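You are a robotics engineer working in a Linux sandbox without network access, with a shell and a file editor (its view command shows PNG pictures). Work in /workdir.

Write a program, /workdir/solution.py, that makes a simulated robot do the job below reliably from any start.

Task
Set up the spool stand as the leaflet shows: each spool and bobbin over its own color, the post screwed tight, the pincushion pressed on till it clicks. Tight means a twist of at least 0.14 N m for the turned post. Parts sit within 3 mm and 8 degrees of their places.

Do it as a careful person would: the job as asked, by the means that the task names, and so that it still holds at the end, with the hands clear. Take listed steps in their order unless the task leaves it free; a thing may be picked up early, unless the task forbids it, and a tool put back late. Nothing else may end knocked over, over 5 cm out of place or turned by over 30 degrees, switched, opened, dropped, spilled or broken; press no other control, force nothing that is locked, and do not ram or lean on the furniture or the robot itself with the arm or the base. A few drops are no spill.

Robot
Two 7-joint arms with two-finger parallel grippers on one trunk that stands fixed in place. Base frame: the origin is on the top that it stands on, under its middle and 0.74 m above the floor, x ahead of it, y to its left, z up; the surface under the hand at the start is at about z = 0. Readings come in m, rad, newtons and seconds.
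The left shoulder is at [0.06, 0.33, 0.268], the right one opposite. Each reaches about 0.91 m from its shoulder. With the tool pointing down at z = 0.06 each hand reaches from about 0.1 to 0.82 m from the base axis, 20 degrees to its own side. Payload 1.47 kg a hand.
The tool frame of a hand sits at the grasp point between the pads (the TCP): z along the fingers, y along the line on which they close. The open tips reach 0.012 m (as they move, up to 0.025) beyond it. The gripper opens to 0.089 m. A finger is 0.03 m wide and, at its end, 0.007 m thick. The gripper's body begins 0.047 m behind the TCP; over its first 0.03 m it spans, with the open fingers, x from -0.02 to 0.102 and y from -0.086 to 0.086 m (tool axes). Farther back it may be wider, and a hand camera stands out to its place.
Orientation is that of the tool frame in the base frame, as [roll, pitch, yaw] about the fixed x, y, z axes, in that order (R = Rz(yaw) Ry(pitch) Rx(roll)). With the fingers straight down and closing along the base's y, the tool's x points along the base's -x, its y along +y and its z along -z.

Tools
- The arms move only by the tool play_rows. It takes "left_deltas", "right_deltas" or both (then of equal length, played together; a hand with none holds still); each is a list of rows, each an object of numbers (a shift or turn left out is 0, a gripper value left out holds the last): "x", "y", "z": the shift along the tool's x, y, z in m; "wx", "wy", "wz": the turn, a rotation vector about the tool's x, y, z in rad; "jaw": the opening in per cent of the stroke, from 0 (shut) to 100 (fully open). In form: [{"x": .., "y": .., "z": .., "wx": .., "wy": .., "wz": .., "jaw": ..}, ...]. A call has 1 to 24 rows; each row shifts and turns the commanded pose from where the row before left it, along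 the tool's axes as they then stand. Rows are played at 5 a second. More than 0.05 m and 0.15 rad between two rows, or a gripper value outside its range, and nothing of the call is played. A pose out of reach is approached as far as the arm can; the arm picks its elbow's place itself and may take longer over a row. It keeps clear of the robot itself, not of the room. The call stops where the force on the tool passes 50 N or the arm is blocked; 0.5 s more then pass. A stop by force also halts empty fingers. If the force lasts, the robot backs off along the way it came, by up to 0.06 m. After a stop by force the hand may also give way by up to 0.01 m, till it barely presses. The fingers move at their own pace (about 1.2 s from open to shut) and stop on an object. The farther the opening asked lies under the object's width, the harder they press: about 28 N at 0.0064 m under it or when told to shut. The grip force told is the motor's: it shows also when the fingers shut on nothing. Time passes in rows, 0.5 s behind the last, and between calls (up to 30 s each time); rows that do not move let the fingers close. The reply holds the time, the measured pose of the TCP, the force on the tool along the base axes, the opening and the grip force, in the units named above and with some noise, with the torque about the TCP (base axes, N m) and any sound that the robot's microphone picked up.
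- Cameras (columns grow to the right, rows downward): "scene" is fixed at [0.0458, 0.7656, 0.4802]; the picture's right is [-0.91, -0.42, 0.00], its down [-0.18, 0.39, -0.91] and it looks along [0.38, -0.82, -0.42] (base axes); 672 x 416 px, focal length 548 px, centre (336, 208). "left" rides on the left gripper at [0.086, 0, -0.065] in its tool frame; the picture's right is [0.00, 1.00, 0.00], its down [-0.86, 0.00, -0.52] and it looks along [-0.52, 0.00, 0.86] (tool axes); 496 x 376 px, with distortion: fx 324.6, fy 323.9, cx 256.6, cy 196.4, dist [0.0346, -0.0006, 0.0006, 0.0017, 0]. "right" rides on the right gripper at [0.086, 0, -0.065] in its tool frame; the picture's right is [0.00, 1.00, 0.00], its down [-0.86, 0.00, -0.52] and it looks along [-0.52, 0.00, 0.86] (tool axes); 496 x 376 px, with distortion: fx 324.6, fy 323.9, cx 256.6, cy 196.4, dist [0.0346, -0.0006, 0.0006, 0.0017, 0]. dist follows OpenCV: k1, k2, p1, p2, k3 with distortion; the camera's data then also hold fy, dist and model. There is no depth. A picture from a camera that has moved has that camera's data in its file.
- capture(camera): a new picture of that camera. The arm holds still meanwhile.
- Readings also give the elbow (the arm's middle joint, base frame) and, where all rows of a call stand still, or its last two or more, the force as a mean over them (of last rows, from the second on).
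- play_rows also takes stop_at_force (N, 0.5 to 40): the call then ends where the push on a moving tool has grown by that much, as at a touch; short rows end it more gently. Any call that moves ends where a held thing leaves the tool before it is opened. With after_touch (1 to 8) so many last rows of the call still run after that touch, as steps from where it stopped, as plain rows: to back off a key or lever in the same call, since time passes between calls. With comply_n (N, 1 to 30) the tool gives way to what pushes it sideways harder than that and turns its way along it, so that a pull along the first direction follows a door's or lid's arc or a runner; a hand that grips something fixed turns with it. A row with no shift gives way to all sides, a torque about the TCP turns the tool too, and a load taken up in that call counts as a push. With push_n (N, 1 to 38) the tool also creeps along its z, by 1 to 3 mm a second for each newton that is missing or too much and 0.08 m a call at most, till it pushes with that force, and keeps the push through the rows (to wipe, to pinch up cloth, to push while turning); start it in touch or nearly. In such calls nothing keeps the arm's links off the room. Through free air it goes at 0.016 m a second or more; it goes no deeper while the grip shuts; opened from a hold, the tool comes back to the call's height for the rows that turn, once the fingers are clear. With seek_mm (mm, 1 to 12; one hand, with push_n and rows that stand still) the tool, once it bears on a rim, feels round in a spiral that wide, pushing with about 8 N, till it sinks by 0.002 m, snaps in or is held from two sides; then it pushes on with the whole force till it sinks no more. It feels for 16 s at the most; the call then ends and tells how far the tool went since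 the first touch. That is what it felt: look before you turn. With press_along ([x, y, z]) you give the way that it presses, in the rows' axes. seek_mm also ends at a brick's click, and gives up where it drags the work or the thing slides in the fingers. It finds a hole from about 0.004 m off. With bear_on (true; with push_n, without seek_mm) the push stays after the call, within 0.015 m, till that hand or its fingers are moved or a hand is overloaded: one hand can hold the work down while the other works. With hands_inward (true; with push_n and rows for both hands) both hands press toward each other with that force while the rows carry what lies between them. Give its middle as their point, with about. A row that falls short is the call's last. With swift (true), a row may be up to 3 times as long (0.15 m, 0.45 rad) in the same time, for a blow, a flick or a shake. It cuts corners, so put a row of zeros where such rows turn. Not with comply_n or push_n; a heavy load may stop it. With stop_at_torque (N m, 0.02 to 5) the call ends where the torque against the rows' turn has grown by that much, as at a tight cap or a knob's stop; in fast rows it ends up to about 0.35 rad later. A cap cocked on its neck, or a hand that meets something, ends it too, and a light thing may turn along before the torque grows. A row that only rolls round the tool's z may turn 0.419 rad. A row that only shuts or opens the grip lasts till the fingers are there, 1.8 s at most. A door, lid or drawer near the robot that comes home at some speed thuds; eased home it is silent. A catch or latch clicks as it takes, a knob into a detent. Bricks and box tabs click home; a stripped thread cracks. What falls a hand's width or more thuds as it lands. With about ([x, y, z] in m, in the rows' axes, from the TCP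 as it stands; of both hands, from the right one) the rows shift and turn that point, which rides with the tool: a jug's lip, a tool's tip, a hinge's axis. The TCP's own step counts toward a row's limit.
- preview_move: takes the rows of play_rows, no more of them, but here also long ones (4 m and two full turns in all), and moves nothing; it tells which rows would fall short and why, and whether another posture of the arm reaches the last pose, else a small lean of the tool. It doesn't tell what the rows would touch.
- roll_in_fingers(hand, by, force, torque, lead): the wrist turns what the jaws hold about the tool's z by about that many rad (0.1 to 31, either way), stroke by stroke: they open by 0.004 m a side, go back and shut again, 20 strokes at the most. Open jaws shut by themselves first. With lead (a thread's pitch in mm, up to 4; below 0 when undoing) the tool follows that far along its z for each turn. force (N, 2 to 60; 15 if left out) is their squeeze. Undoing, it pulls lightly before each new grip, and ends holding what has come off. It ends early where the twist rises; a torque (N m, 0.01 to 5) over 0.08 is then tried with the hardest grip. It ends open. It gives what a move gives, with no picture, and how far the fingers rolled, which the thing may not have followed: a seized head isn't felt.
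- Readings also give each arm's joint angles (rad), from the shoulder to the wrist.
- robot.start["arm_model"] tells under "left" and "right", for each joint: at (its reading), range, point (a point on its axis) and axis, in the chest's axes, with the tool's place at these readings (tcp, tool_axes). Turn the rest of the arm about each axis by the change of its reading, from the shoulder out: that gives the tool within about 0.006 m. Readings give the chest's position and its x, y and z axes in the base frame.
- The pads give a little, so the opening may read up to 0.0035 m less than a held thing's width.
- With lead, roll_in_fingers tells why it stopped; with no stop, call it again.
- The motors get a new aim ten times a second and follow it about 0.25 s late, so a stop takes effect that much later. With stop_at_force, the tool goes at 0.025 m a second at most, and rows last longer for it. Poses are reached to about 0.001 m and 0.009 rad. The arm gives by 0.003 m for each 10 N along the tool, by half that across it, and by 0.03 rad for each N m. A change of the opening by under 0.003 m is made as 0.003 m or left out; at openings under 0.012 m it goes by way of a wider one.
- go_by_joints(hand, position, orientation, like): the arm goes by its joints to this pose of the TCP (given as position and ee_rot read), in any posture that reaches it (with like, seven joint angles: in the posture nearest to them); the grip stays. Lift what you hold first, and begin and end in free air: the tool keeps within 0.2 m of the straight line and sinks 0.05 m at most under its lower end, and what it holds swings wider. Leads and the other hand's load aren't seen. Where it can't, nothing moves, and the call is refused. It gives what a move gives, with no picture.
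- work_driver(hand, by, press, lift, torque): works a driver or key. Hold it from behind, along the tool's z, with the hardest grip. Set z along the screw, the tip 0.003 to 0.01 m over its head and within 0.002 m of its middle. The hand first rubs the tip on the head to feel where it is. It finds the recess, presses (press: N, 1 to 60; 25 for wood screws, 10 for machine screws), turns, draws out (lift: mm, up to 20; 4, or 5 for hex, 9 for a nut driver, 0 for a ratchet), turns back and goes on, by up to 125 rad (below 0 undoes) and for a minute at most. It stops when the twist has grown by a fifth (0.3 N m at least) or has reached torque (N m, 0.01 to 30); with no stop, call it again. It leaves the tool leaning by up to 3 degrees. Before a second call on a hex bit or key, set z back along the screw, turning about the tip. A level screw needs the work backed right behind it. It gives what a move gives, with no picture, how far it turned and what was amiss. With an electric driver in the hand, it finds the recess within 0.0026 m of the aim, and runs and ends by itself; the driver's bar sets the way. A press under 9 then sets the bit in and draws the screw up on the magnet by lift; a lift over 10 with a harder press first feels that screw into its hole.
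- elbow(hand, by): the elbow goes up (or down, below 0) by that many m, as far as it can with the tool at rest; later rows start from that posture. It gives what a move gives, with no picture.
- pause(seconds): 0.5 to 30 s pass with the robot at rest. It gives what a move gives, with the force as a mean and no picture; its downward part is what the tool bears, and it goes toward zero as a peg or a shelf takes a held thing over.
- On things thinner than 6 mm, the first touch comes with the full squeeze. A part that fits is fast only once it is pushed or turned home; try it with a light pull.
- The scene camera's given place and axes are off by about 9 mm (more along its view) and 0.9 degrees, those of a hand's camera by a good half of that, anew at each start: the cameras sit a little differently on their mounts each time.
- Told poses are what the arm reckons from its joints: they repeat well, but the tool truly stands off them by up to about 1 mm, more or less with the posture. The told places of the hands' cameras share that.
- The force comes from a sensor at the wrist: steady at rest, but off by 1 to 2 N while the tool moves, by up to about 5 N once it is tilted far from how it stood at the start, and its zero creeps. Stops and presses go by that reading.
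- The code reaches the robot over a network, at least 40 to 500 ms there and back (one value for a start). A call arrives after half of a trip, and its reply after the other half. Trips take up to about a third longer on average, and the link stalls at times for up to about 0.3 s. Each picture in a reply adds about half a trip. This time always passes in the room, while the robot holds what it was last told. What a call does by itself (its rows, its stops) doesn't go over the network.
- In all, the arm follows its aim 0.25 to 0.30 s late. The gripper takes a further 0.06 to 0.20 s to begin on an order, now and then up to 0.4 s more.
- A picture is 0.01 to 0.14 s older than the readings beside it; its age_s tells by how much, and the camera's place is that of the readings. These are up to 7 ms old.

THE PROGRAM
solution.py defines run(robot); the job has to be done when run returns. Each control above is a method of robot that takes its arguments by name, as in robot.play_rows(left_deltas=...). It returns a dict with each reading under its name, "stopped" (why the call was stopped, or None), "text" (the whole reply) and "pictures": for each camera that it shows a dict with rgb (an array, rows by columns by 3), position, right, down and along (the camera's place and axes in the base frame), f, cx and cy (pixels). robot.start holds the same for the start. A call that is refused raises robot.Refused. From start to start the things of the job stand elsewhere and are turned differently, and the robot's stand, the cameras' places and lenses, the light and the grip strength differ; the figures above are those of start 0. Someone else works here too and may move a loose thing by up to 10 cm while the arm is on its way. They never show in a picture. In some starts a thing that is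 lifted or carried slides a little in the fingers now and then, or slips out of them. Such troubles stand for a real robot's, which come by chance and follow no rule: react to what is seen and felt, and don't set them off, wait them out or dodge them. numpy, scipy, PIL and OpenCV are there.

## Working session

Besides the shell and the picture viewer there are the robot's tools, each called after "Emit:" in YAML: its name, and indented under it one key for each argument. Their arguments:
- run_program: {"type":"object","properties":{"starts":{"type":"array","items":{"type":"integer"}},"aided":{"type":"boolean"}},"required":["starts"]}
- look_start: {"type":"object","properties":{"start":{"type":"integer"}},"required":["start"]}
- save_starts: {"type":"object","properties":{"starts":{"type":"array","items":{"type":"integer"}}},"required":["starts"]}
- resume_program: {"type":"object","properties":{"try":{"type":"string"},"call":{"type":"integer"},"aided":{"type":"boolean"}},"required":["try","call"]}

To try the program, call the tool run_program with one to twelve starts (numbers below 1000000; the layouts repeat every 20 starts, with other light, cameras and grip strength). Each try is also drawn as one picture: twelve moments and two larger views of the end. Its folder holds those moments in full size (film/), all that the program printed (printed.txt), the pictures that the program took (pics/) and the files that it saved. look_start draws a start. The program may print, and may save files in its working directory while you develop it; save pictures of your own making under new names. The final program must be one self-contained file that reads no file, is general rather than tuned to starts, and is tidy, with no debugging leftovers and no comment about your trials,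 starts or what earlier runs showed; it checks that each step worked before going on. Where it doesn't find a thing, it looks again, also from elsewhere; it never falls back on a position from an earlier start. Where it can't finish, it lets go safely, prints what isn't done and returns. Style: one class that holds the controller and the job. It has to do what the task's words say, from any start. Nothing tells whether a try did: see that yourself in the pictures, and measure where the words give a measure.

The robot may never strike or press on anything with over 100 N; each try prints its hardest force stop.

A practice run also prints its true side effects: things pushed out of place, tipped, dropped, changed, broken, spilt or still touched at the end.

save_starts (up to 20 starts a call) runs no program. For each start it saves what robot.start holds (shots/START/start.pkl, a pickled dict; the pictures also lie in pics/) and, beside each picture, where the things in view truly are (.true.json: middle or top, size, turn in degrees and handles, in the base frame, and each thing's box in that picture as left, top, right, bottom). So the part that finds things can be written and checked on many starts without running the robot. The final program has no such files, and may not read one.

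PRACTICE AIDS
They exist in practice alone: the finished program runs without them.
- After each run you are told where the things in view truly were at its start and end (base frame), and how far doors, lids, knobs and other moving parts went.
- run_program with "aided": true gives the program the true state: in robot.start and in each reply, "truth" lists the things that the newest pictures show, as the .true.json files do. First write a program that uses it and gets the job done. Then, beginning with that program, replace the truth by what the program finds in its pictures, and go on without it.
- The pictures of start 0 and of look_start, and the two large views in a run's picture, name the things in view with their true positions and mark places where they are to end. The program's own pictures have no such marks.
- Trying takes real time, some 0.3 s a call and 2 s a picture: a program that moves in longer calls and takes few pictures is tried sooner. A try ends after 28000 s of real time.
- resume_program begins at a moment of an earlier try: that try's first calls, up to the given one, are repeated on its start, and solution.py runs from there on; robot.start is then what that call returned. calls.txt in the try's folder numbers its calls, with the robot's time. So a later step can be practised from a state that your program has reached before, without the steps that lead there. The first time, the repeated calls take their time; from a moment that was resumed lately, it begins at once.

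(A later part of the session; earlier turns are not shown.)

```bash
cd /workdir && wc -l src/*.py dev/*.py && cat src/1_basics.py
```

```text
   150 src/1_basics.py
   486 src/2_vision.py
   388 src/3_space.py
   684 src/4_job.py
   114 dev/base.py
    27 dev/c1.py
    35 dev/cal0.py
    41 dev/data.py
    20 dev/e1.py
    30 dev/e2.py
    38 dev/e3.py
    30 dev/e4.py
     7 dev/e5.py
    10 dev/e6.py
    26 dev/e7.py
    37 dev/e8.py
     5 dev/ed.py
    19 dev/g1.py
     9 dev/h1.py
     6 dev/h2.py
    89 dev/hooks.py
    33 dev/lg.py
    21 dev/m1.py
    13 dev/mont.py
    41 dev/off.py
    67 dev/p1.py
    14 dev/p2.py
     8 dev/show.py
     6 dev/t1.py
    11 dev/t2.py
    13 dev/t3.py
    14 dev/t4.py
    29 dev/t5.py
    29 dev/t6.py
    16 dev/t7.py
    11 dev/t8.py
    15 dev/t9.py
  2592 total
"""Set up the spool stand in the leaflet's order: post, spools, bobbins, pincushion.

The hand cameras are calibrated on the stand's coloured pads, and every part is
measured by fitting its outline to the pictures. Grasps and arm postures are chosen
against a model of the table's things. Each step is checked by feel and by sight.
All lengths are in metres and all poses in the base frame, unless said otherwise.
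"""
from itertools import product
from types import SimpleNamespace as Record

import cv2
import numpy as np
from scipy.optimize import least_squares
from scipy.spatial.transform import Rotation

HANDS = ("left", "right")
COLOURS = ("red", "yellow", "blue")
UP = np.array([0.0, 0.0, 1.0])
STROKE = 0.0888
EASY_POSTURE = np.array([0.5, -0.2, 0.0, 2.1, 0.0, 1.2, 0.0])
POSTURE_WEIGHTS = np.array([0.25, 0.5, 0.8, 0.4, 0.5, 0.3, 0.2])
MOST_BEND = np.array([4, 4, 4, 2.97, 4, 4, 4])
FLOOR_ROOM, TRAVEL_ROOM, HOVER = 0.0012, 0.015, 0.065
TRIES = 9
TIGHT_TWIST, TRIED_TWIST = 0.14, 0.2

BASE_RADIUS, BASE_TOP = 0.071, 0.018
PAD_RING, PAD_RADIUS, PAD_TOP = 0.046, 0.0187, 0.019
PIN_TOP, STUD_TOP = 0.081, 0.030
EDGE_SWELL = -0.00013
BOARD_SIZES, BOARD_TOP = ((0.22, 0.16), (0.16, 0.16)), 0.008
LEAFLET_WIDTH, LEAFLET_LENGTH, LEAFLET_LEAN = 0.42, 0.30, 0.49

# Each kind of part is a turned shape about its middle, z up as on the finished stand.
#   profile: (z, radius, finish from here on) in mm; the finish "own" is the part's colour.
#   seat: the height of its middle on the stand; engaged: up to how far above that it is on its pin.
#   tilts, flat, rests: in degrees, how it is likely to lie, lies on level ground, and may be put down.
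#   grip: (from z, to z, the length wanted between the pads) in mm; bite: how far inside their edge.
#   drops: the heights above its end at which it may be let go.
KINDS = {
    "spool": Record(
        seat=0.040, engaged=0.003, reversible=True, tilts=(0, 18, 90), flat=(0, 90), rests=(0, 90),
        grip=(-21, 21, 20), bite=0.003, drops=(0, 0.005, 0.01), profile=[
            (-21, 0, "hole"), (-21, 3.1, "wood"), (-21, 15, "wood"), (-17.7, 15, "wood"), (-17.7, 14.2, "own"),
            (17.7, 14.2, "wood"), (17.7, 15, "wood"), (21, 15, "wood"), (21, 3.1, "hole"), (21, 0, "")]),
    "bobbin": Record(
        seat=0.067, engaged=0.003, reversible=True, tilts=(0, 37, 90), flat=(0, 90), rests=(0, 38, 90),
        grip=(-6, 6, 10), bite=0.0025, drops=(0, 0.003, 0.006, 0.009), profile=[
            (-6, 0, "hole"), (-6, 2.8, "own"), (-6, 10, "own"), (-4, 9.5, "own"), (4, 9.5, "own"), (6, 10, "own"),
            (6, 2.8, "hole"), (6, 0, "")]),
    "post": Record(
        seat=0.0675, engaged=0.007, reversible=False, tilts=(0, 83, 97), flat=(0,), rests=(0, 90),
        grip=(-49.5, -19, 24), straight_grip=(34, 41, 7), bite=0.003, drops=(0,), profile=[
            (-49.5, 0, "hole"), (-49.5, 3.2, "own"), (-49.5, 13, "own"), (-19, 13, "own"), (-10.8, 7.8, "own"),
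            (1, 10.4, "own"), (11, 10.9, "own"), (29, 7.8, "own"), (34, 12.6, "own"), (41, 12.6, "own"),
            (41, 4.8, "wood"), (49.5, 4.8, "wood"), (49.5, 0, "")]),
    "cushion": Record(
        seat=0.131, engaged=0.004, reversible=False, tilts=(0, 77, 180), flat=(0, 77, 180), rests=(0, 77, 95),
        grip=(3, 9, 6), straight_grip=(3, 9, 6), bite=0.008, drops=(0,), profile=[
            (-24, 0, "hole"), (-24, 5, "brown"), (-24, 16.3, "brown"), (-12.5, 16.3, "brown"), (-9, 21.5, "brown"),
            (-7.5, 19.5, "own"), (-2, 23.5, "own"), (3, 25.4, "own"), (9, 25.5, "own"), (15, 23.2, "own"),
            (20, 18.2, "own"), (23, 11.5, "green"), (24, 7, "green"), (24, 0, "")]),
}


def unit(v):
    v = np.asarray(v, float)
    return v / np.maximum(np.linalg.norm(v, axis=-1, keepdims=True), 1e-12)


def turn(vector):
    return Rotation.from_rotvec(vector).as_matrix()


def heading(angle):
    """Level unit vectors at these angles from the base's x."""
    return np.stack([np.cos(angle), np.sin(angle), np.zeros_like(angle, dtype=float)], axis=-1)


def frame_about(axis):
    """Axes, as columns, with this z and a level x."""
    level = unit(np.cross(UP, axis) + [1e-9, 0.0, 0.0])
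    return np.stack([level, np.cross(axis, level), axis], axis=-1)


def angle_between(a, b):
    return float(np.arccos(np.clip(np.dot(a, b), -1.0, 1.0)))


def pointing_down(yaw, lean=0.0):
    """Tool axes with the camera on the side `yaw`, the hand leaning to that side by `lean`."""
    x = heading(yaw)
    return np.column_stack([x, np.cross(x, UP), -UP]) @ turn([0.0, -lean, 0.0])


def tip_reach(opening):
    """How far the fingertips stand beyond the tool point at this opening."""
    return np.sqrt(0.055 ** 2 - (opening / 2 - 0.0089) ** 2) - 0.030


def finger_corners(opening, side):
    """The corners of one finger in the tool frame."""
    tip = tip_reach(opening)
    return np.array([(x, side * (opening / 2 + y), tip - z) for x in (-0.015, 0.015)
                     for y, z in ((0, 0), (0.007, 0), (0.013, 0.012), (0.016, 0.06), (0, 0.06))])


def mesh(profile, segments, step):
    """Faces and edges of a turned shape, cut into so many segments and into rings `step` apart."""
    rings = []
    for (z0, r0, finish), (z1, r1, _) in zip(profile, profile[1:]):
        count = int(np.ceil(np.hypot(z1 - z0, r1 - r0) / 1e3 / step))
        rings += [(z0 + (z1 - z0) * i / count, r0 + (r1 - r0) * i / count, finish) for i in range(count)]
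    z, r = np.array([ring[:2] for ring in rings] + [profile[-1][:2]]).T[..., None, None] / 1e3
    finish = np.repeat([ring[2] for ring in rings], segments).reshape(-1, segments)
    corners = r * heading(np.linspace(0, 2 * np.pi, segments + 1)) + z * UP
    round_it, up_it = np.diff(corners, axis=1), np.diff(corners, axis=0)
    area = np.cross(round_it[1:] + round_it[:-1], up_it[:, 1:] + up_it[:, :-1]) / 4
    normal, ring_middle = unit(area), corners[:, :-1] + round_it / 2
    crease = (np.sum(normal[1:] * normal[:-1], axis=-1) < 0.5) | (finish[1:] != finish[:-1]) & (finish[1:] != "green")

    def both(on_rings, on_seams):
        return np.concatenate([a.reshape(-1, *a.shape[2:]) for a in (on_rings, on_seams)])

    return Record(
        faces=((ring_middle[1:] + ring_middle[:-1]) / 2).reshape(-1, 3), area=area.reshape(-1, 3),
        finish=finish.ravel(), edges=both(ring_middle[1:-1], (corners[:-1] + up_it / 2)[:, :-1]),
        run=both(round_it[1:-1], up_it[:, :-1]), crease=both(crease, np.zeros(finish.shape, bool)),
        one_side=both(normal[1:], normal), other_side=both(normal[:-1], np.roll(normal, 1, axis=1)))


for shape in KINDS.values():
    shape.z, shape.r = np.array([point[:2] for point in shape.profile]).T / 1e3
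    shape.half, shape.radius = shape.z.max(), shape.r.max()
    shape.coarse = mesh(shape.profile, 14, shape.radius / 2.4)
    shape.fine = mesh(shape.profile, 48, 0.0025)


def hang(kind, axis):
    """How far a part with this axis reaches below its middle."""
    rise = np.asarray(axis)[..., 2, None]
    return np.max(KINDS[kind].r * np.sqrt(np.maximum(1 - rise ** 2, 0)) - KINDS[kind].z * rise, axis=-1)


def girth(kind, z):
    """A part's radius at these heights above its middle."""
    shape = KINDS[kind]
    return np.interp(z, shape.z + 1e-9 * np.arange(len(shape.z)), shape.r)
```

```bash
cd /workdir && sed -n 1,420p src/2_vision.py
```

```text
def white_of(pictures):
    """A camera's colour cast, from the brightest pale pixels of its pictures."""
    pixels = np.concatenate([picture["rgb"][::3, ::3].reshape(-1, 3) for picture in pictures]).astype(float)
    pixels = pixels[pixels.max(axis=1) < 252]
    palest = np.median(pixels[pixels.min(axis=1) >= np.quantile(pixels.min(axis=1), 0.92)], axis=0)
    return palest / palest.mean()


def make_camera(picture, at, axes):
    """A hand camera's told mount in the tool frame, from a picture taken at this tool pose."""
    return Record(told_at=(picture["position"] - at) @ axes, told_axes=axes.T @ told_axes(picture),
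                  error=np.zeros(6), white=np.ones(3))


def shades_of(tone):
    """How much each pixel looks like each finish, from 0 to 1."""
    def over(value, width=0.05):
        return np.clip(0.5 + value / (2 * width), 0, 1)

    light = tone.mean(axis=-1) - np.quantile(tone.mean(axis=-1), 0.7)
    warm, sunny = tone[..., 0] - tone[..., 1], tone[..., 1] - tone[..., 2]
    yellow = over(sunny - 1.7 * np.maximum(warm, 0.1) - 0.115) * over(warm + 0.1)
    ruddy = over(0.42 * warm - sunny)
    brown = over(warm - 0.17) * (1 - ruddy) * over(1.2 * warm - sunny) * over(-light - 0.35, 0.15)
    grey = over(0.14 - np.hypot(warm, sunny - 0.02), 0.04)
    return {"red": over(warm - 0.3, 0.08) * ruddy, "yellow": yellow, "brown": brown,
            "blue": over(-warm - sunny - 0.18, 0.06) * over(-sunny - 0.07),
            "green": over(-warm - 0.12) * over(sunny - 0.12),
            "wood": (1 - grey) * over(warm) * over(sunny - 0.8 * warm) * (1 - yellow) * (1 - brown),
            "white": grey * over(light + 0.6, 0.15), "hole": np.full_like(warm, 0.5),
            "black": over(-light - 0.45, 0.15) * over(0.3 - np.hypot(warm, sunny))}


def make_view(picture, camera, opening):
    """A hand camera's picture, freed of distortion and colour cast."""
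    lens = np.array([[picture["f"], 0, picture["cx"]], [0, picture.get("fy", picture["f"]), picture["cy"]], [0, 0, 1]])
    height, width = picture["rgb"].shape[:2]
    bend = np.asarray(picture.get("dist", np.zeros(5)), float)
    columns, rows = cv2.initUndistortRectifyMap(lens, bend, None, lens, (width, height), cv2.CV_32FC1)
    rgb = cv2.remap((picture["rgb"] / camera.white).astype(np.float32), columns, rows, cv2.INTER_CUBIC,
                    borderMode=cv2.BORDER_REPLICATE)
    rgb = np.maximum(cv2.GaussianBlur(rgb, (0, 0), 0.7), 0)
    axes = told_axes(picture) @ camera.told_axes.T
    view = Record(lens=lens, rgb=rgb, shade=shades_of(np.log(rgb + 8)), opening=opening, tool_axes=axes,
                  contrast=2 * rgb - 1.4 * rgb.mean(axis=-1, keepdims=True),
                  tool_at=picture["position"] - axes @ camera.told_at,
                  framed=(columns > 2) & (columns < width - 3) & (rows > 2) & (rows < height - 3))
    place_view(view, camera)
    return view


def told_axes(picture):
    return Rotation.from_matrix(np.column_stack([picture[key] for key in ("right", "down", "along")])).as_matrix()


def camera_pose(view, camera, error):
    """Where a view was taken from, if the camera sits off its told mount by `error`."""
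    return (view.tool_at + view.tool_axes @ (camera.told_at + error[:3]),
            view.tool_axes @ turn(error[3:]) @ camera.told_axes)


def place_view(view, camera):
    """Give a view the camera's calibrated pose, and blank out the fingers."""
    view.at, view.axes = camera_pose(view, camera, camera.error)
    view.yaw = np.arctan2(-view.axes[1, 2], -view.axes[0, 2])
    view.clear = view.framed.astype(np.float32)
    fingers = [view.tool_at + finger_corners(view.opening, side) @ view.tool_axes.T for side in (-1, 1)]
    view.clear = without(view, fingers).clear


def without(view, things, spared=()):
    """A view with these things hidden, save where spared ones are. Each is given as points that its outline encloses."""
    hidden = np.zeros_like(view.clear)
    for value, group in ((1.0, things), (0.0, spared)):
        for points in group:
            points = points[(points - view.at) @ view.axes[:, 2] > 0.01]
            if len(points) >= 3:
                outline = cv2.convexHull(np.clip(project(view, points), -4000, 4000).astype(np.int32))
                cv2.fillConvexPoly(hidden, outline, value)
                cv2.polylines(hidden, [outline], True, value, 4 if value else 10)
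    return Record(**{**vars(view), "clear": view.clear * (1 - hidden)})


def project(view, points, pose=None):
    at, axes = pose or (view.at, view.axes)
    seen = (points - at) @ (axes @ view.lens.T)
    return seen[..., :2] / np.maximum(seen[..., 2:], 1e-3)


def rays(view, pixels):
    return np.concatenate([pixels, np.ones_like(pixels[..., :1])], axis=-1) @ (view.axes @ np.linalg.inv(view.lens)).T


def on_level(view, pixels, height):
    """Where the lines of sight through these pixels meet a level plane."""
    way = rays(view, np.asarray(pixels, float))
    return view.at + way * ((height - view.at[2]) / np.minimum(way[..., 2], -0.05))[..., None]


def sample(image, pixels):
    """An image's values at rows of pixel places; 0 outside of it."""
    return cv2.remap(image, pixels.astype(np.float32), None, cv2.INTER_LINEAR)


def blobs(view, colour, height):
    """The patches of a colour, each with its pixel, its place at that height and its true area."""
    mask = (view.shade[colour] * view.clear > 0.5).astype(np.uint8)
    mask = cv2.morphologyEx(mask, cv2.MORPH_OPEN, np.ones((3, 3), np.uint8))
    mask = cv2.morphologyEx(mask, cv2.MORPH_CLOSE, cv2.getStructuringElement(cv2.MORPH_ELLIPSE, (7, 7)))
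    _, _, stats, middles = cv2.connectedComponentsWithStats(mask)
    found = []
    for size, pixel in zip(stats[1:, cv2.CC_STAT_AREA], middles[1:]):
        at = on_level(view, pixel, height)
        found.append(Record(pixel=pixel, at=at, area=size * ((at - view.at) @ view.axes[:, 2] / view.lens[0, 0]) ** 2))
    return found


def edge_offsets(image, pixels, normals, reach):
    """How far along each normal the strongest near edge lies, and how strong it is."""
    steps = np.arange(-reach - 1, reach + 1.01, 0.25)
    profile = sample(image, pixels[:, None] + normals[:, None] * steps[:, None])
    drop, steps = profile[:, :-8] - profile[:, 8:], steps[4:-4]
    drop = np.linalg.norm(drop, axis=-1) if drop.ndim == 3 else drop
    peak = np.argmax(drop * (1 - 0.5 * (steps / reach) ** 2), axis=1)
    strength = drop[np.arange(len(peak)), peak]
    weight = np.maximum(drop - 0.7 * strength[:, None], 0) * (np.abs(steps - steps[peak, None]) < 1.3)
    summit = strength >= np.maximum(*(drop[np.arange(len(peak)), np.clip(peak + k, 0, len(steps) - 1)] for k in (-3, 3)))
    inside = (peak > 0) & (peak < len(steps) - 1) & (summit | (reach > 4))
    return weight @ steps / (weight.sum(axis=1) + 1e-9), np.maximum(strength, 0) * inside


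def pad_places(base):
    """The middles of the base's pads, in the order of COLOURS."""
    angles = base.yaw + base.order * np.arange(3) * 2 * np.pi / 3
    return base.at + PAD_RING * heading(angles) + PAD_TOP * UP


def spot_base(view):
    """The base as one view shows it: three pads of the right size and spacing on a black disc."""
    def is_pad(blob):
        return 0.45 < blob.area / (np.pi * PAD_RADIUS ** 2) < 1.7

    best = None
    for pads in product(*(filter(is_pad, blobs(view, colour, PAD_TOP)) for colour in COLOURS)):
        places = np.array([pad.at for pad in pads])
        spokes = places - places.mean(axis=0)
        if np.abs(np.linalg.norm(spokes, axis=1) - PAD_RING).max() > 0.008:
            continue
        order = np.sign(np.cross(spokes[0], spokes[1])[2])
        yaw = np.angle(np.sum((spokes[:, 0] + 1j * spokes[:, 1]) * np.exp(-2j * np.pi / 3 * order * np.arange(3))))
        between = places.mean(axis=0) - spokes * np.linspace(0.3, 1.35, 8)[:, None, None]
        pixels = project(view, between)
        plain = 1 - np.mean(sum(sample(view.shade[finish], pixels) for finish in ("wood", *COLOURS)))
        if plain > 0.6 and (best is None or plain > best.plain):
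            best = Record(at=places.mean(axis=0) * [1, 1, 0], yaw=yaw, order=order, plain=plain,
                          pixels=np.array([pad.pixel for pad in pads]))
    return best


def pad_rims(base, swell=0.0):
    ring = (PAD_RADIUS + swell) * heading(np.linspace(0, 2 * np.pi, 48, endpoint=False))
    return pad_places(base)[:, None] + ring


def measure_rims(view, pixels, reach):
    """The pads' edges near their expected pixels: where they are, their normals and their weights."""
    red, green, blue = np.moveaxis(view.rgb, -1, 0)
    tangents = np.roll(pixels, -1, axis=1) - np.roll(pixels, 1, axis=1)
    normals = unit(tangents[..., ::-1] * [1, -1])
    normals *= np.sign(np.sum(normals * (pixels - pixels.mean(axis=1, keepdims=True)), axis=-1, keepdims=True))
    offsets, strength = np.moveaxis([edge_offsets(contrast, *rim, reach) for contrast, *rim in
                                     zip((red - green, (red + green) / 2 - blue, blue - red), pixels, normals)], 1, 0)
    usual = np.maximum(np.quantile(strength, 0.75, axis=1, keepdims=True), 6.0)
    return pixels + normals * offsets[..., None], normals, (strength > 0.5 * usual) * sample(view.clear, pixels)


def moved_base(base, x, y, round_it, z=0.0):
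    return Record(at=base.at + [x, y, z], yaw=base.yaw + round_it / PAD_RING, order=base.order)


def fit_base(view, base):
    """The base as its pads' edges show it in one view, with the shares of them `seen` and `matched`."""
    def pixels(x):
        return project(view, pad_rims(moved_base(base, *x), EDGE_SWELL))

    def misses(x):
        return np.sum((pixels(x) - edge) * normal, axis=-1)

    x = np.zeros(4)
    for reach in (7, 3, 2):
        edge, normal, weight = measure_rims(view, pixels(x), reach)
        x = least_squares(lambda x: np.append(misses(x) * weight, (x + [0, 0, 0, base.at[2]]) * [300, 300, 300, 1500]),
                          x, loss="cauchy", f_scale=reach / 3, x_scale=1e-3).x
    seen = sample(view.clear, pixels(x))
    found = moved_base(base, *x)
    found.seen, found.matched = seen.mean(), np.sum(weight * (np.abs(misses(x)) < 1)) / (seen.sum() + 1)
    return found


def calibrate(views, camera):
    """Find how a camera truly sits, from its views of the base. Gives the base, and whether the fit is good."""
    spotted = [(view, seen) for view, seen in ((view, spot_base(view)) for view in views) if seen]
    if not spotted:
        raise RuntimeError("the base isn't in view")
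    base = spotted[-1][1]
    spotted = [(view, seen) for view, seen in spotted if np.linalg.norm(seen.at - base.at) < 0.03]
    spread = np.array([0.007] * 3 + [0.012] * 3)

    def middle_misfit(x):
        return np.concatenate([(project(view, pad_places(moved_base(base, *x[6:9])), camera_pose(view, camera, x[:6]))
                                - seen.pixels).ravel() for view, seen in spotted] + [x[:6] / spread])

    def rim_pixels(view, x):
        return project(view, pad_rims(moved_base(base, *x[6:9]), x[9]), camera_pose(view, camera, x[:6]))

    def rim_misfit(x):
        return np.concatenate([(np.sum((rim_pixels(view, x) - edge) * normal, axis=-1) * weight)[weight > 0]
                               for (view, _), (edge, normal, weight) in zip(spotted, rims)] + [x[:6] / spread])

    x = least_squares(middle_misfit, np.zeros(10), loss="soft_l1", x_scale=1e-3).x
    for reach in (6, 3, 2):
        rims = [measure_rims(view, rim_pixels(view, x), reach) for view, _ in spotted]
        fit = least_squares(rim_misfit, x, loss="cauchy", f_scale=reach / 3, x_scale=1e-3)
        x = fit.x
    camera.error = x[:6]
    return moved_base(base, *x[6:9]), len(spotted) >= 4 and np.median(np.abs(fit.fun)) < 0.5


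def paleness_map(views, height):
    """The table from above in 2 mm cells: up to 1 where it is white at this height, down to -1 where wood."""
    grid = np.stack([*np.meshgrid(np.arange(0, 0.8, 0.002), np.arange(-0.7, 0.7, 0.002), indexing="ij"),
                     np.full((400, 700), height)], axis=-1)
    total, weight = np.zeros((2, 400, 700), np.float32)
    for view in views:
        pixels = project(view, grid)
        total += sample((view.shade["white"] - view.shade["wood"]) * view.clear, pixels)
        weight += sample(view.clear, pixels)
    return Record(grid=grid, pale=total / np.maximum(weight, 1))


def find_sheet(chart, size, yaws, open_behind=False):
    """The white rectangle of this size with wood round it, taken out of the chart once found."""
    def template(x, y):
        outside = np.maximum(np.abs(x) - size[0] / 2, np.abs(y) - size[1] / 2)
        border = (outside > 0) & (outside < 0.012) & ~(open_behind & (x > 0.03 - size[0] / 2))
        return (outside <= 0) * np.where(outside > -0.012, 1.0, 0.25) - border

    def local(points, yaw):
        return points @ heading(yaw), points @ heading(yaw + np.pi / 2)

    def match(yaw, pale, cells):
        reach = int((np.hypot(*size) / 2 + 0.015) / 0.002 / cells)
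        window = np.moveaxis(np.mgrid[-reach:reach + 1, -reach:reach + 1, 0:1][..., 0], 0, -1) * 0.002 * cells
        kernel = template(*local(window, yaw)).astype(np.float32)
        places = chart.grid[::cells, ::cells]
        score = cv2.filter2D(pale, -1, kernel, borderType=cv2.BORDER_CONSTANT) / np.abs(kernel).sum()
        score -= 2 * np.maximum(places[..., 0] - 0.6, 0)
        return score.max(), yaw, places[np.unravel_index(score.argmax(), score.shape)]

    rough = max((match(yaw, cv2.blur(chart.pale, (3, 3))[::3, ::3], 3) for yaw in yaws), key=lambda found: found[0])
    score, yaw, at = max((match(rough[1] + step, chart.pale, 1) for step in np.linspace(-0.06, 0.06, 9)),
                         key=lambda found: found[0])
    x, y = local(chart.grid - at, yaw)
    chart.pale[(np.abs(x) < size[0] / 2 + 0.01) & (np.abs(y) < size[1] / 2 + 0.01)] = 0
    return Record(at=at * [1, 1, 0], yaw=yaw, size=size, score=score)


def surface(part, at=None, axis=None):
    """Points on a part's surface."""
    at, axis = (part.at, part.axis) if at is None else (at, axis)
    return at + KINDS[part.kind].coarse.edges @ frame_about(axis).T


def in_front(points, part, view):
    """Whether the thing with these points may cover a part in a view, as it isn't behind it."""
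    thing_depth, part_depth = (np.median(np.linalg.norm(a - view.at, axis=1)) for a in (points, surface(part)))
    return thing_depth < part_depth + 0.004


def likeness(part, views, places, axes):
    """For each pose of a part: how much of its colour the views show there, and how much they should."""
    shape = KINDS[part.kind].coarse
    frames = frame_about(axes).swapaxes(1, 2)
    points, areas = places[:, None] + shape.faces @ frames, shape.area @ frames
    size = np.linalg.norm(shape.area, axis=1)
    shown, due = np.zeros((2, len(places)))
    for view in views:
        facing = np.sum(areas * unit(view.at - points), axis=-1)
        pixels = project(view, points)
        weight = facing * np.clip((facing / size - 0.22) / 0.3, 0, 1) * sample(view.clear, pixels)
        for finish in set(shape.finish) - {"hole"}:
            faces = shape.finish == finish
            match = 2 * sample(view.shade[part.colour if finish == "own" else finish], pixels[:, faces]) - 1
            worth = 0.25 if finish == "wood" else 1.0
            shown += np.sum(weight[:, faces] * np.minimum(match, worth), axis=1)
            due += np.sum(weight[:, faces], axis=1) * worth
    return shown, due


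def evolve(part, views, places, axes, vary, rounds=12):
    """Improve guesses of a part's pose by ever smaller random changes, and keep the best one."""
    shown, due = likeness(part, views, places, axes)
    for step in range(rounds):
        keep = np.argsort(-shown)[:max(4, int(64 * 0.72 ** step))]
        brood = np.repeat(keep, 200 // len(keep))
        new_places, new_axes = vary(places[brood], axes[brood], 0.8 ** step)
        new_shown, new_due = likeness(part, views, new_places, new_axes)
        best = new_shown.reshape(len(keep), -1).argmax(axis=1) + np.arange(len(keep)) * (200 // len(keep))
        better = new_shown[best] > shown[keep]
        places, axes, shown, due = (np.where(better.reshape(-1, *[1] * (old.ndim - 1)), new[best], old[keep])
                                    for old, new in ((places, new_places), (axes, new_axes),
                                                     (shown, new_shown), (due, new_due)))
    best = shown.argmax()
    return Record(at=places[best], axis=axes[best], shown=shown[best], share=shown[best] / (due[best] + 1e-9))


def resting_guess(part, views, seed, tilt, highest):
    """The pose of about this tilt, resting near `seed` and at most so high, that best matches a part's colours."""
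    shape, chance = KINDS[part.kind], np.random.default_rng(0)
    axes = np.sin(tilt) * heading(np.arange(32) * np.pi / 16) + np.cos(tilt) * UP
    sway = 0.2 * (np.sin(tilt) > 0.1)

    def vary(places, axes, scale):
        axes = unit(axes + chance.normal(size=axes.shape) * scale * sway * [1, 1, 0.4])
        places = places + chance.normal(size=places.shape) * scale * 0.22 * max(shape.radius, shape.half)
        places[:, 2] = np.clip(places[:, 2], hang(part.kind, axes), hang(part.kind, axes) + highest)
        return places, axes

    return evolve(part, views, *vary(np.tile(seed, (len(axes), 1)), axes, 1.0), vary)


def measure_part(part, views, seed, highest, hops=10):
    """The pose of a part that rests near `seed`: the best fit from each way that it can lie."""
    guesses = [resting_guess(part, views, seed, tilt, highest) for tilt in np.radians(KINDS[part.kind].tilts)]
    most = max(guess.shown for guess in guesses)
    guesses = [guess for guess in guesses if guess.shown >= min(most, 0.6 * most)]
    if part.kind == "post":
        guesses += [Record(at=guess.at - 0.008 * guess.axis, axis=-guess.axis) for guess in guesses]
    return settle(part, views, best_fit(part, views, guesses, resting(part, highest), hops), highest)


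def resting(part, highest, rise=None):
    """Misfits for a part that sinks into the table, lies above `highest`, or whose axis lacks this rise."""
    def prior(at, axis):
        low = at[2] - hang(part.kind, axis)
        askew = [] if rise is None else axis[:2] if abs(rise) == 1 else [axis[2] - rise]
        return np.append(np.divide(askew, 0.001), (low - np.clip(low, 0, highest)) / 0.0002)
    return prior


def settle(part, views, fit, highest):
    """Make exact a fit that nearly stands or lies flat."""
    for tilt in np.radians(KINDS[part.kind].flat):
        for flip in (1, -1)[:1 + KINDS[part.kind].reversible]:
            if abs(angle_between(flip * fit.axis, UP) - tilt) < 0.14:
                axis = np.sin(tilt) * unit(flip * fit.axis * [1, 1, 0]) + np.cos(tilt) * UP
                return fit_outline(part, views, Record(at=fit.at, axis=axis), resting(part, highest, np.cos(tilt)))
    return fit


def fit_held(part, view, hold):
    """Where a part sits between the pads, in the tool frame, given where it is thought to sit."""
    chance = np.random.default_rng(0)
    closing = view.tool_axes[:, 1]
    expected = Record(at=view.tool_at + view.tool_axes @ hold.at, axis=view.tool_axes @ hold.axis)

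    def vary(places, axes, scale):
        slide = chance.normal(size=places.shape) * [0.004, 0, 0.004] * scale @ view.tool_axes.T
        return places + slide, unit(axes + np.cross(closing, axes) * chance.normal(size=(len(axes), 1)) * 0.2 * scale)

    def between_pads(at, axis):
        return np.append((at - expected.at) @ view.tool_axes / [0.001, 0.0002, 0.001],
                         (axis - expected.axis) @ view.tool_axes / [0.05, 0.003, 0.05])

    guess = evolve(part, [view], *vary(np.tile(expected.at, (64, 1)), np.tile(expected.axis, (64, 1)), 1.5), vary)
    fit = best_fit(part, [view], [expected, guess], between_pads, hops=4)
    fit.at, fit.axis = (fit.at - view.tool_at) @ view.tool_axes, unit(fit.axis @ view.tool_axes * [1, 0, 1])
    return fit


def search_part(part, views, highest_at):
    """The best fit of a part among all patches of its colour on the table, or None."""
    shape, seeds = KINDS[part.kind], []
    patches = [blob for view in views for blob in blobs(view, part.colour, shape.radius + 0.004)
               if 0.03 < blob.area / (4 * shape.half * shape.radius) < 3
               and 0.0 < blob.at[0] < 0.75 and abs(blob.at[1]) < 0.65]
    for blob in sorted(patches, key=lambda blob: abs(np.log(blob.area / (3 * shape.half * shape.radius)))):
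        if all(np.linalg.norm(blob.at - seed) > shape.radius for seed in seeds):
            seeds.append(blob.at)
    fits = []
    for seed in seeds[:8]:
        near = [view for view in views if sample(view.clear, project(view, seed + heading(np.arange(6.0))[None] * 0.012)).any()]
        if near:
            fits.append(measure_part(part, near, seed, highest_at(seed), hops=3))
    return max((fit for fit in fits if fit.share > 0.1), key=lambda fit: fit.merit, default=None)


def best_fit(part, views, guesses, prior, hops=10):
    """The best outline fit from these guesses, tried again from poses round about it."""
    chance = np.random.default_rng(0)
    best = max((fit_outline(part, views, guess, prior) for guess in guesses), key=lambda fit: fit.merit)
    for _ in range(hops):
        hop = Record(at=best.at + chance.normal(size=3) * 0.13 * KINDS[part.kind].radius,
                     axis=unit(best.axis + chance.normal(size=3) * min(0.003 / KINDS[part.kind].half, 0.3)))
        best = max(best, fit_outline(part, views, hop, prior), key=lambda fit: fit.merit)
    return best


def contour(kind, view, at, axis):
    """The edges of a part that a view can see: their points and directions, in the part's own axes."""
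    shape, frame = KINDS[kind].fine, frame_about(axis)
    way = unit((view.at - at) @ frame - shape.edges)
    one, other = np.sum(shape.one_side * way, axis=1), np.sum(shape.other_side * way, axis=1)
    drawn = (one * other < 0) | shape.crease & (np.maximum(one, other) > 0.1)
    sight = shape.edges[drawn, None] + way[drawn, None] * np.geomspace(0.001, 0.09, 20)[:, None]
    depth = np.minimum(girth(kind, sight[..., 2]) - np.linalg.norm(sight[..., :2], axis=-1),
                       KINDS[kind].half - np.abs(sight[..., 2]))
    drawn[drawn] = depth.max(axis=1) < 0.0002
    return shape.edges[drawn], shape.run[drawn]
```

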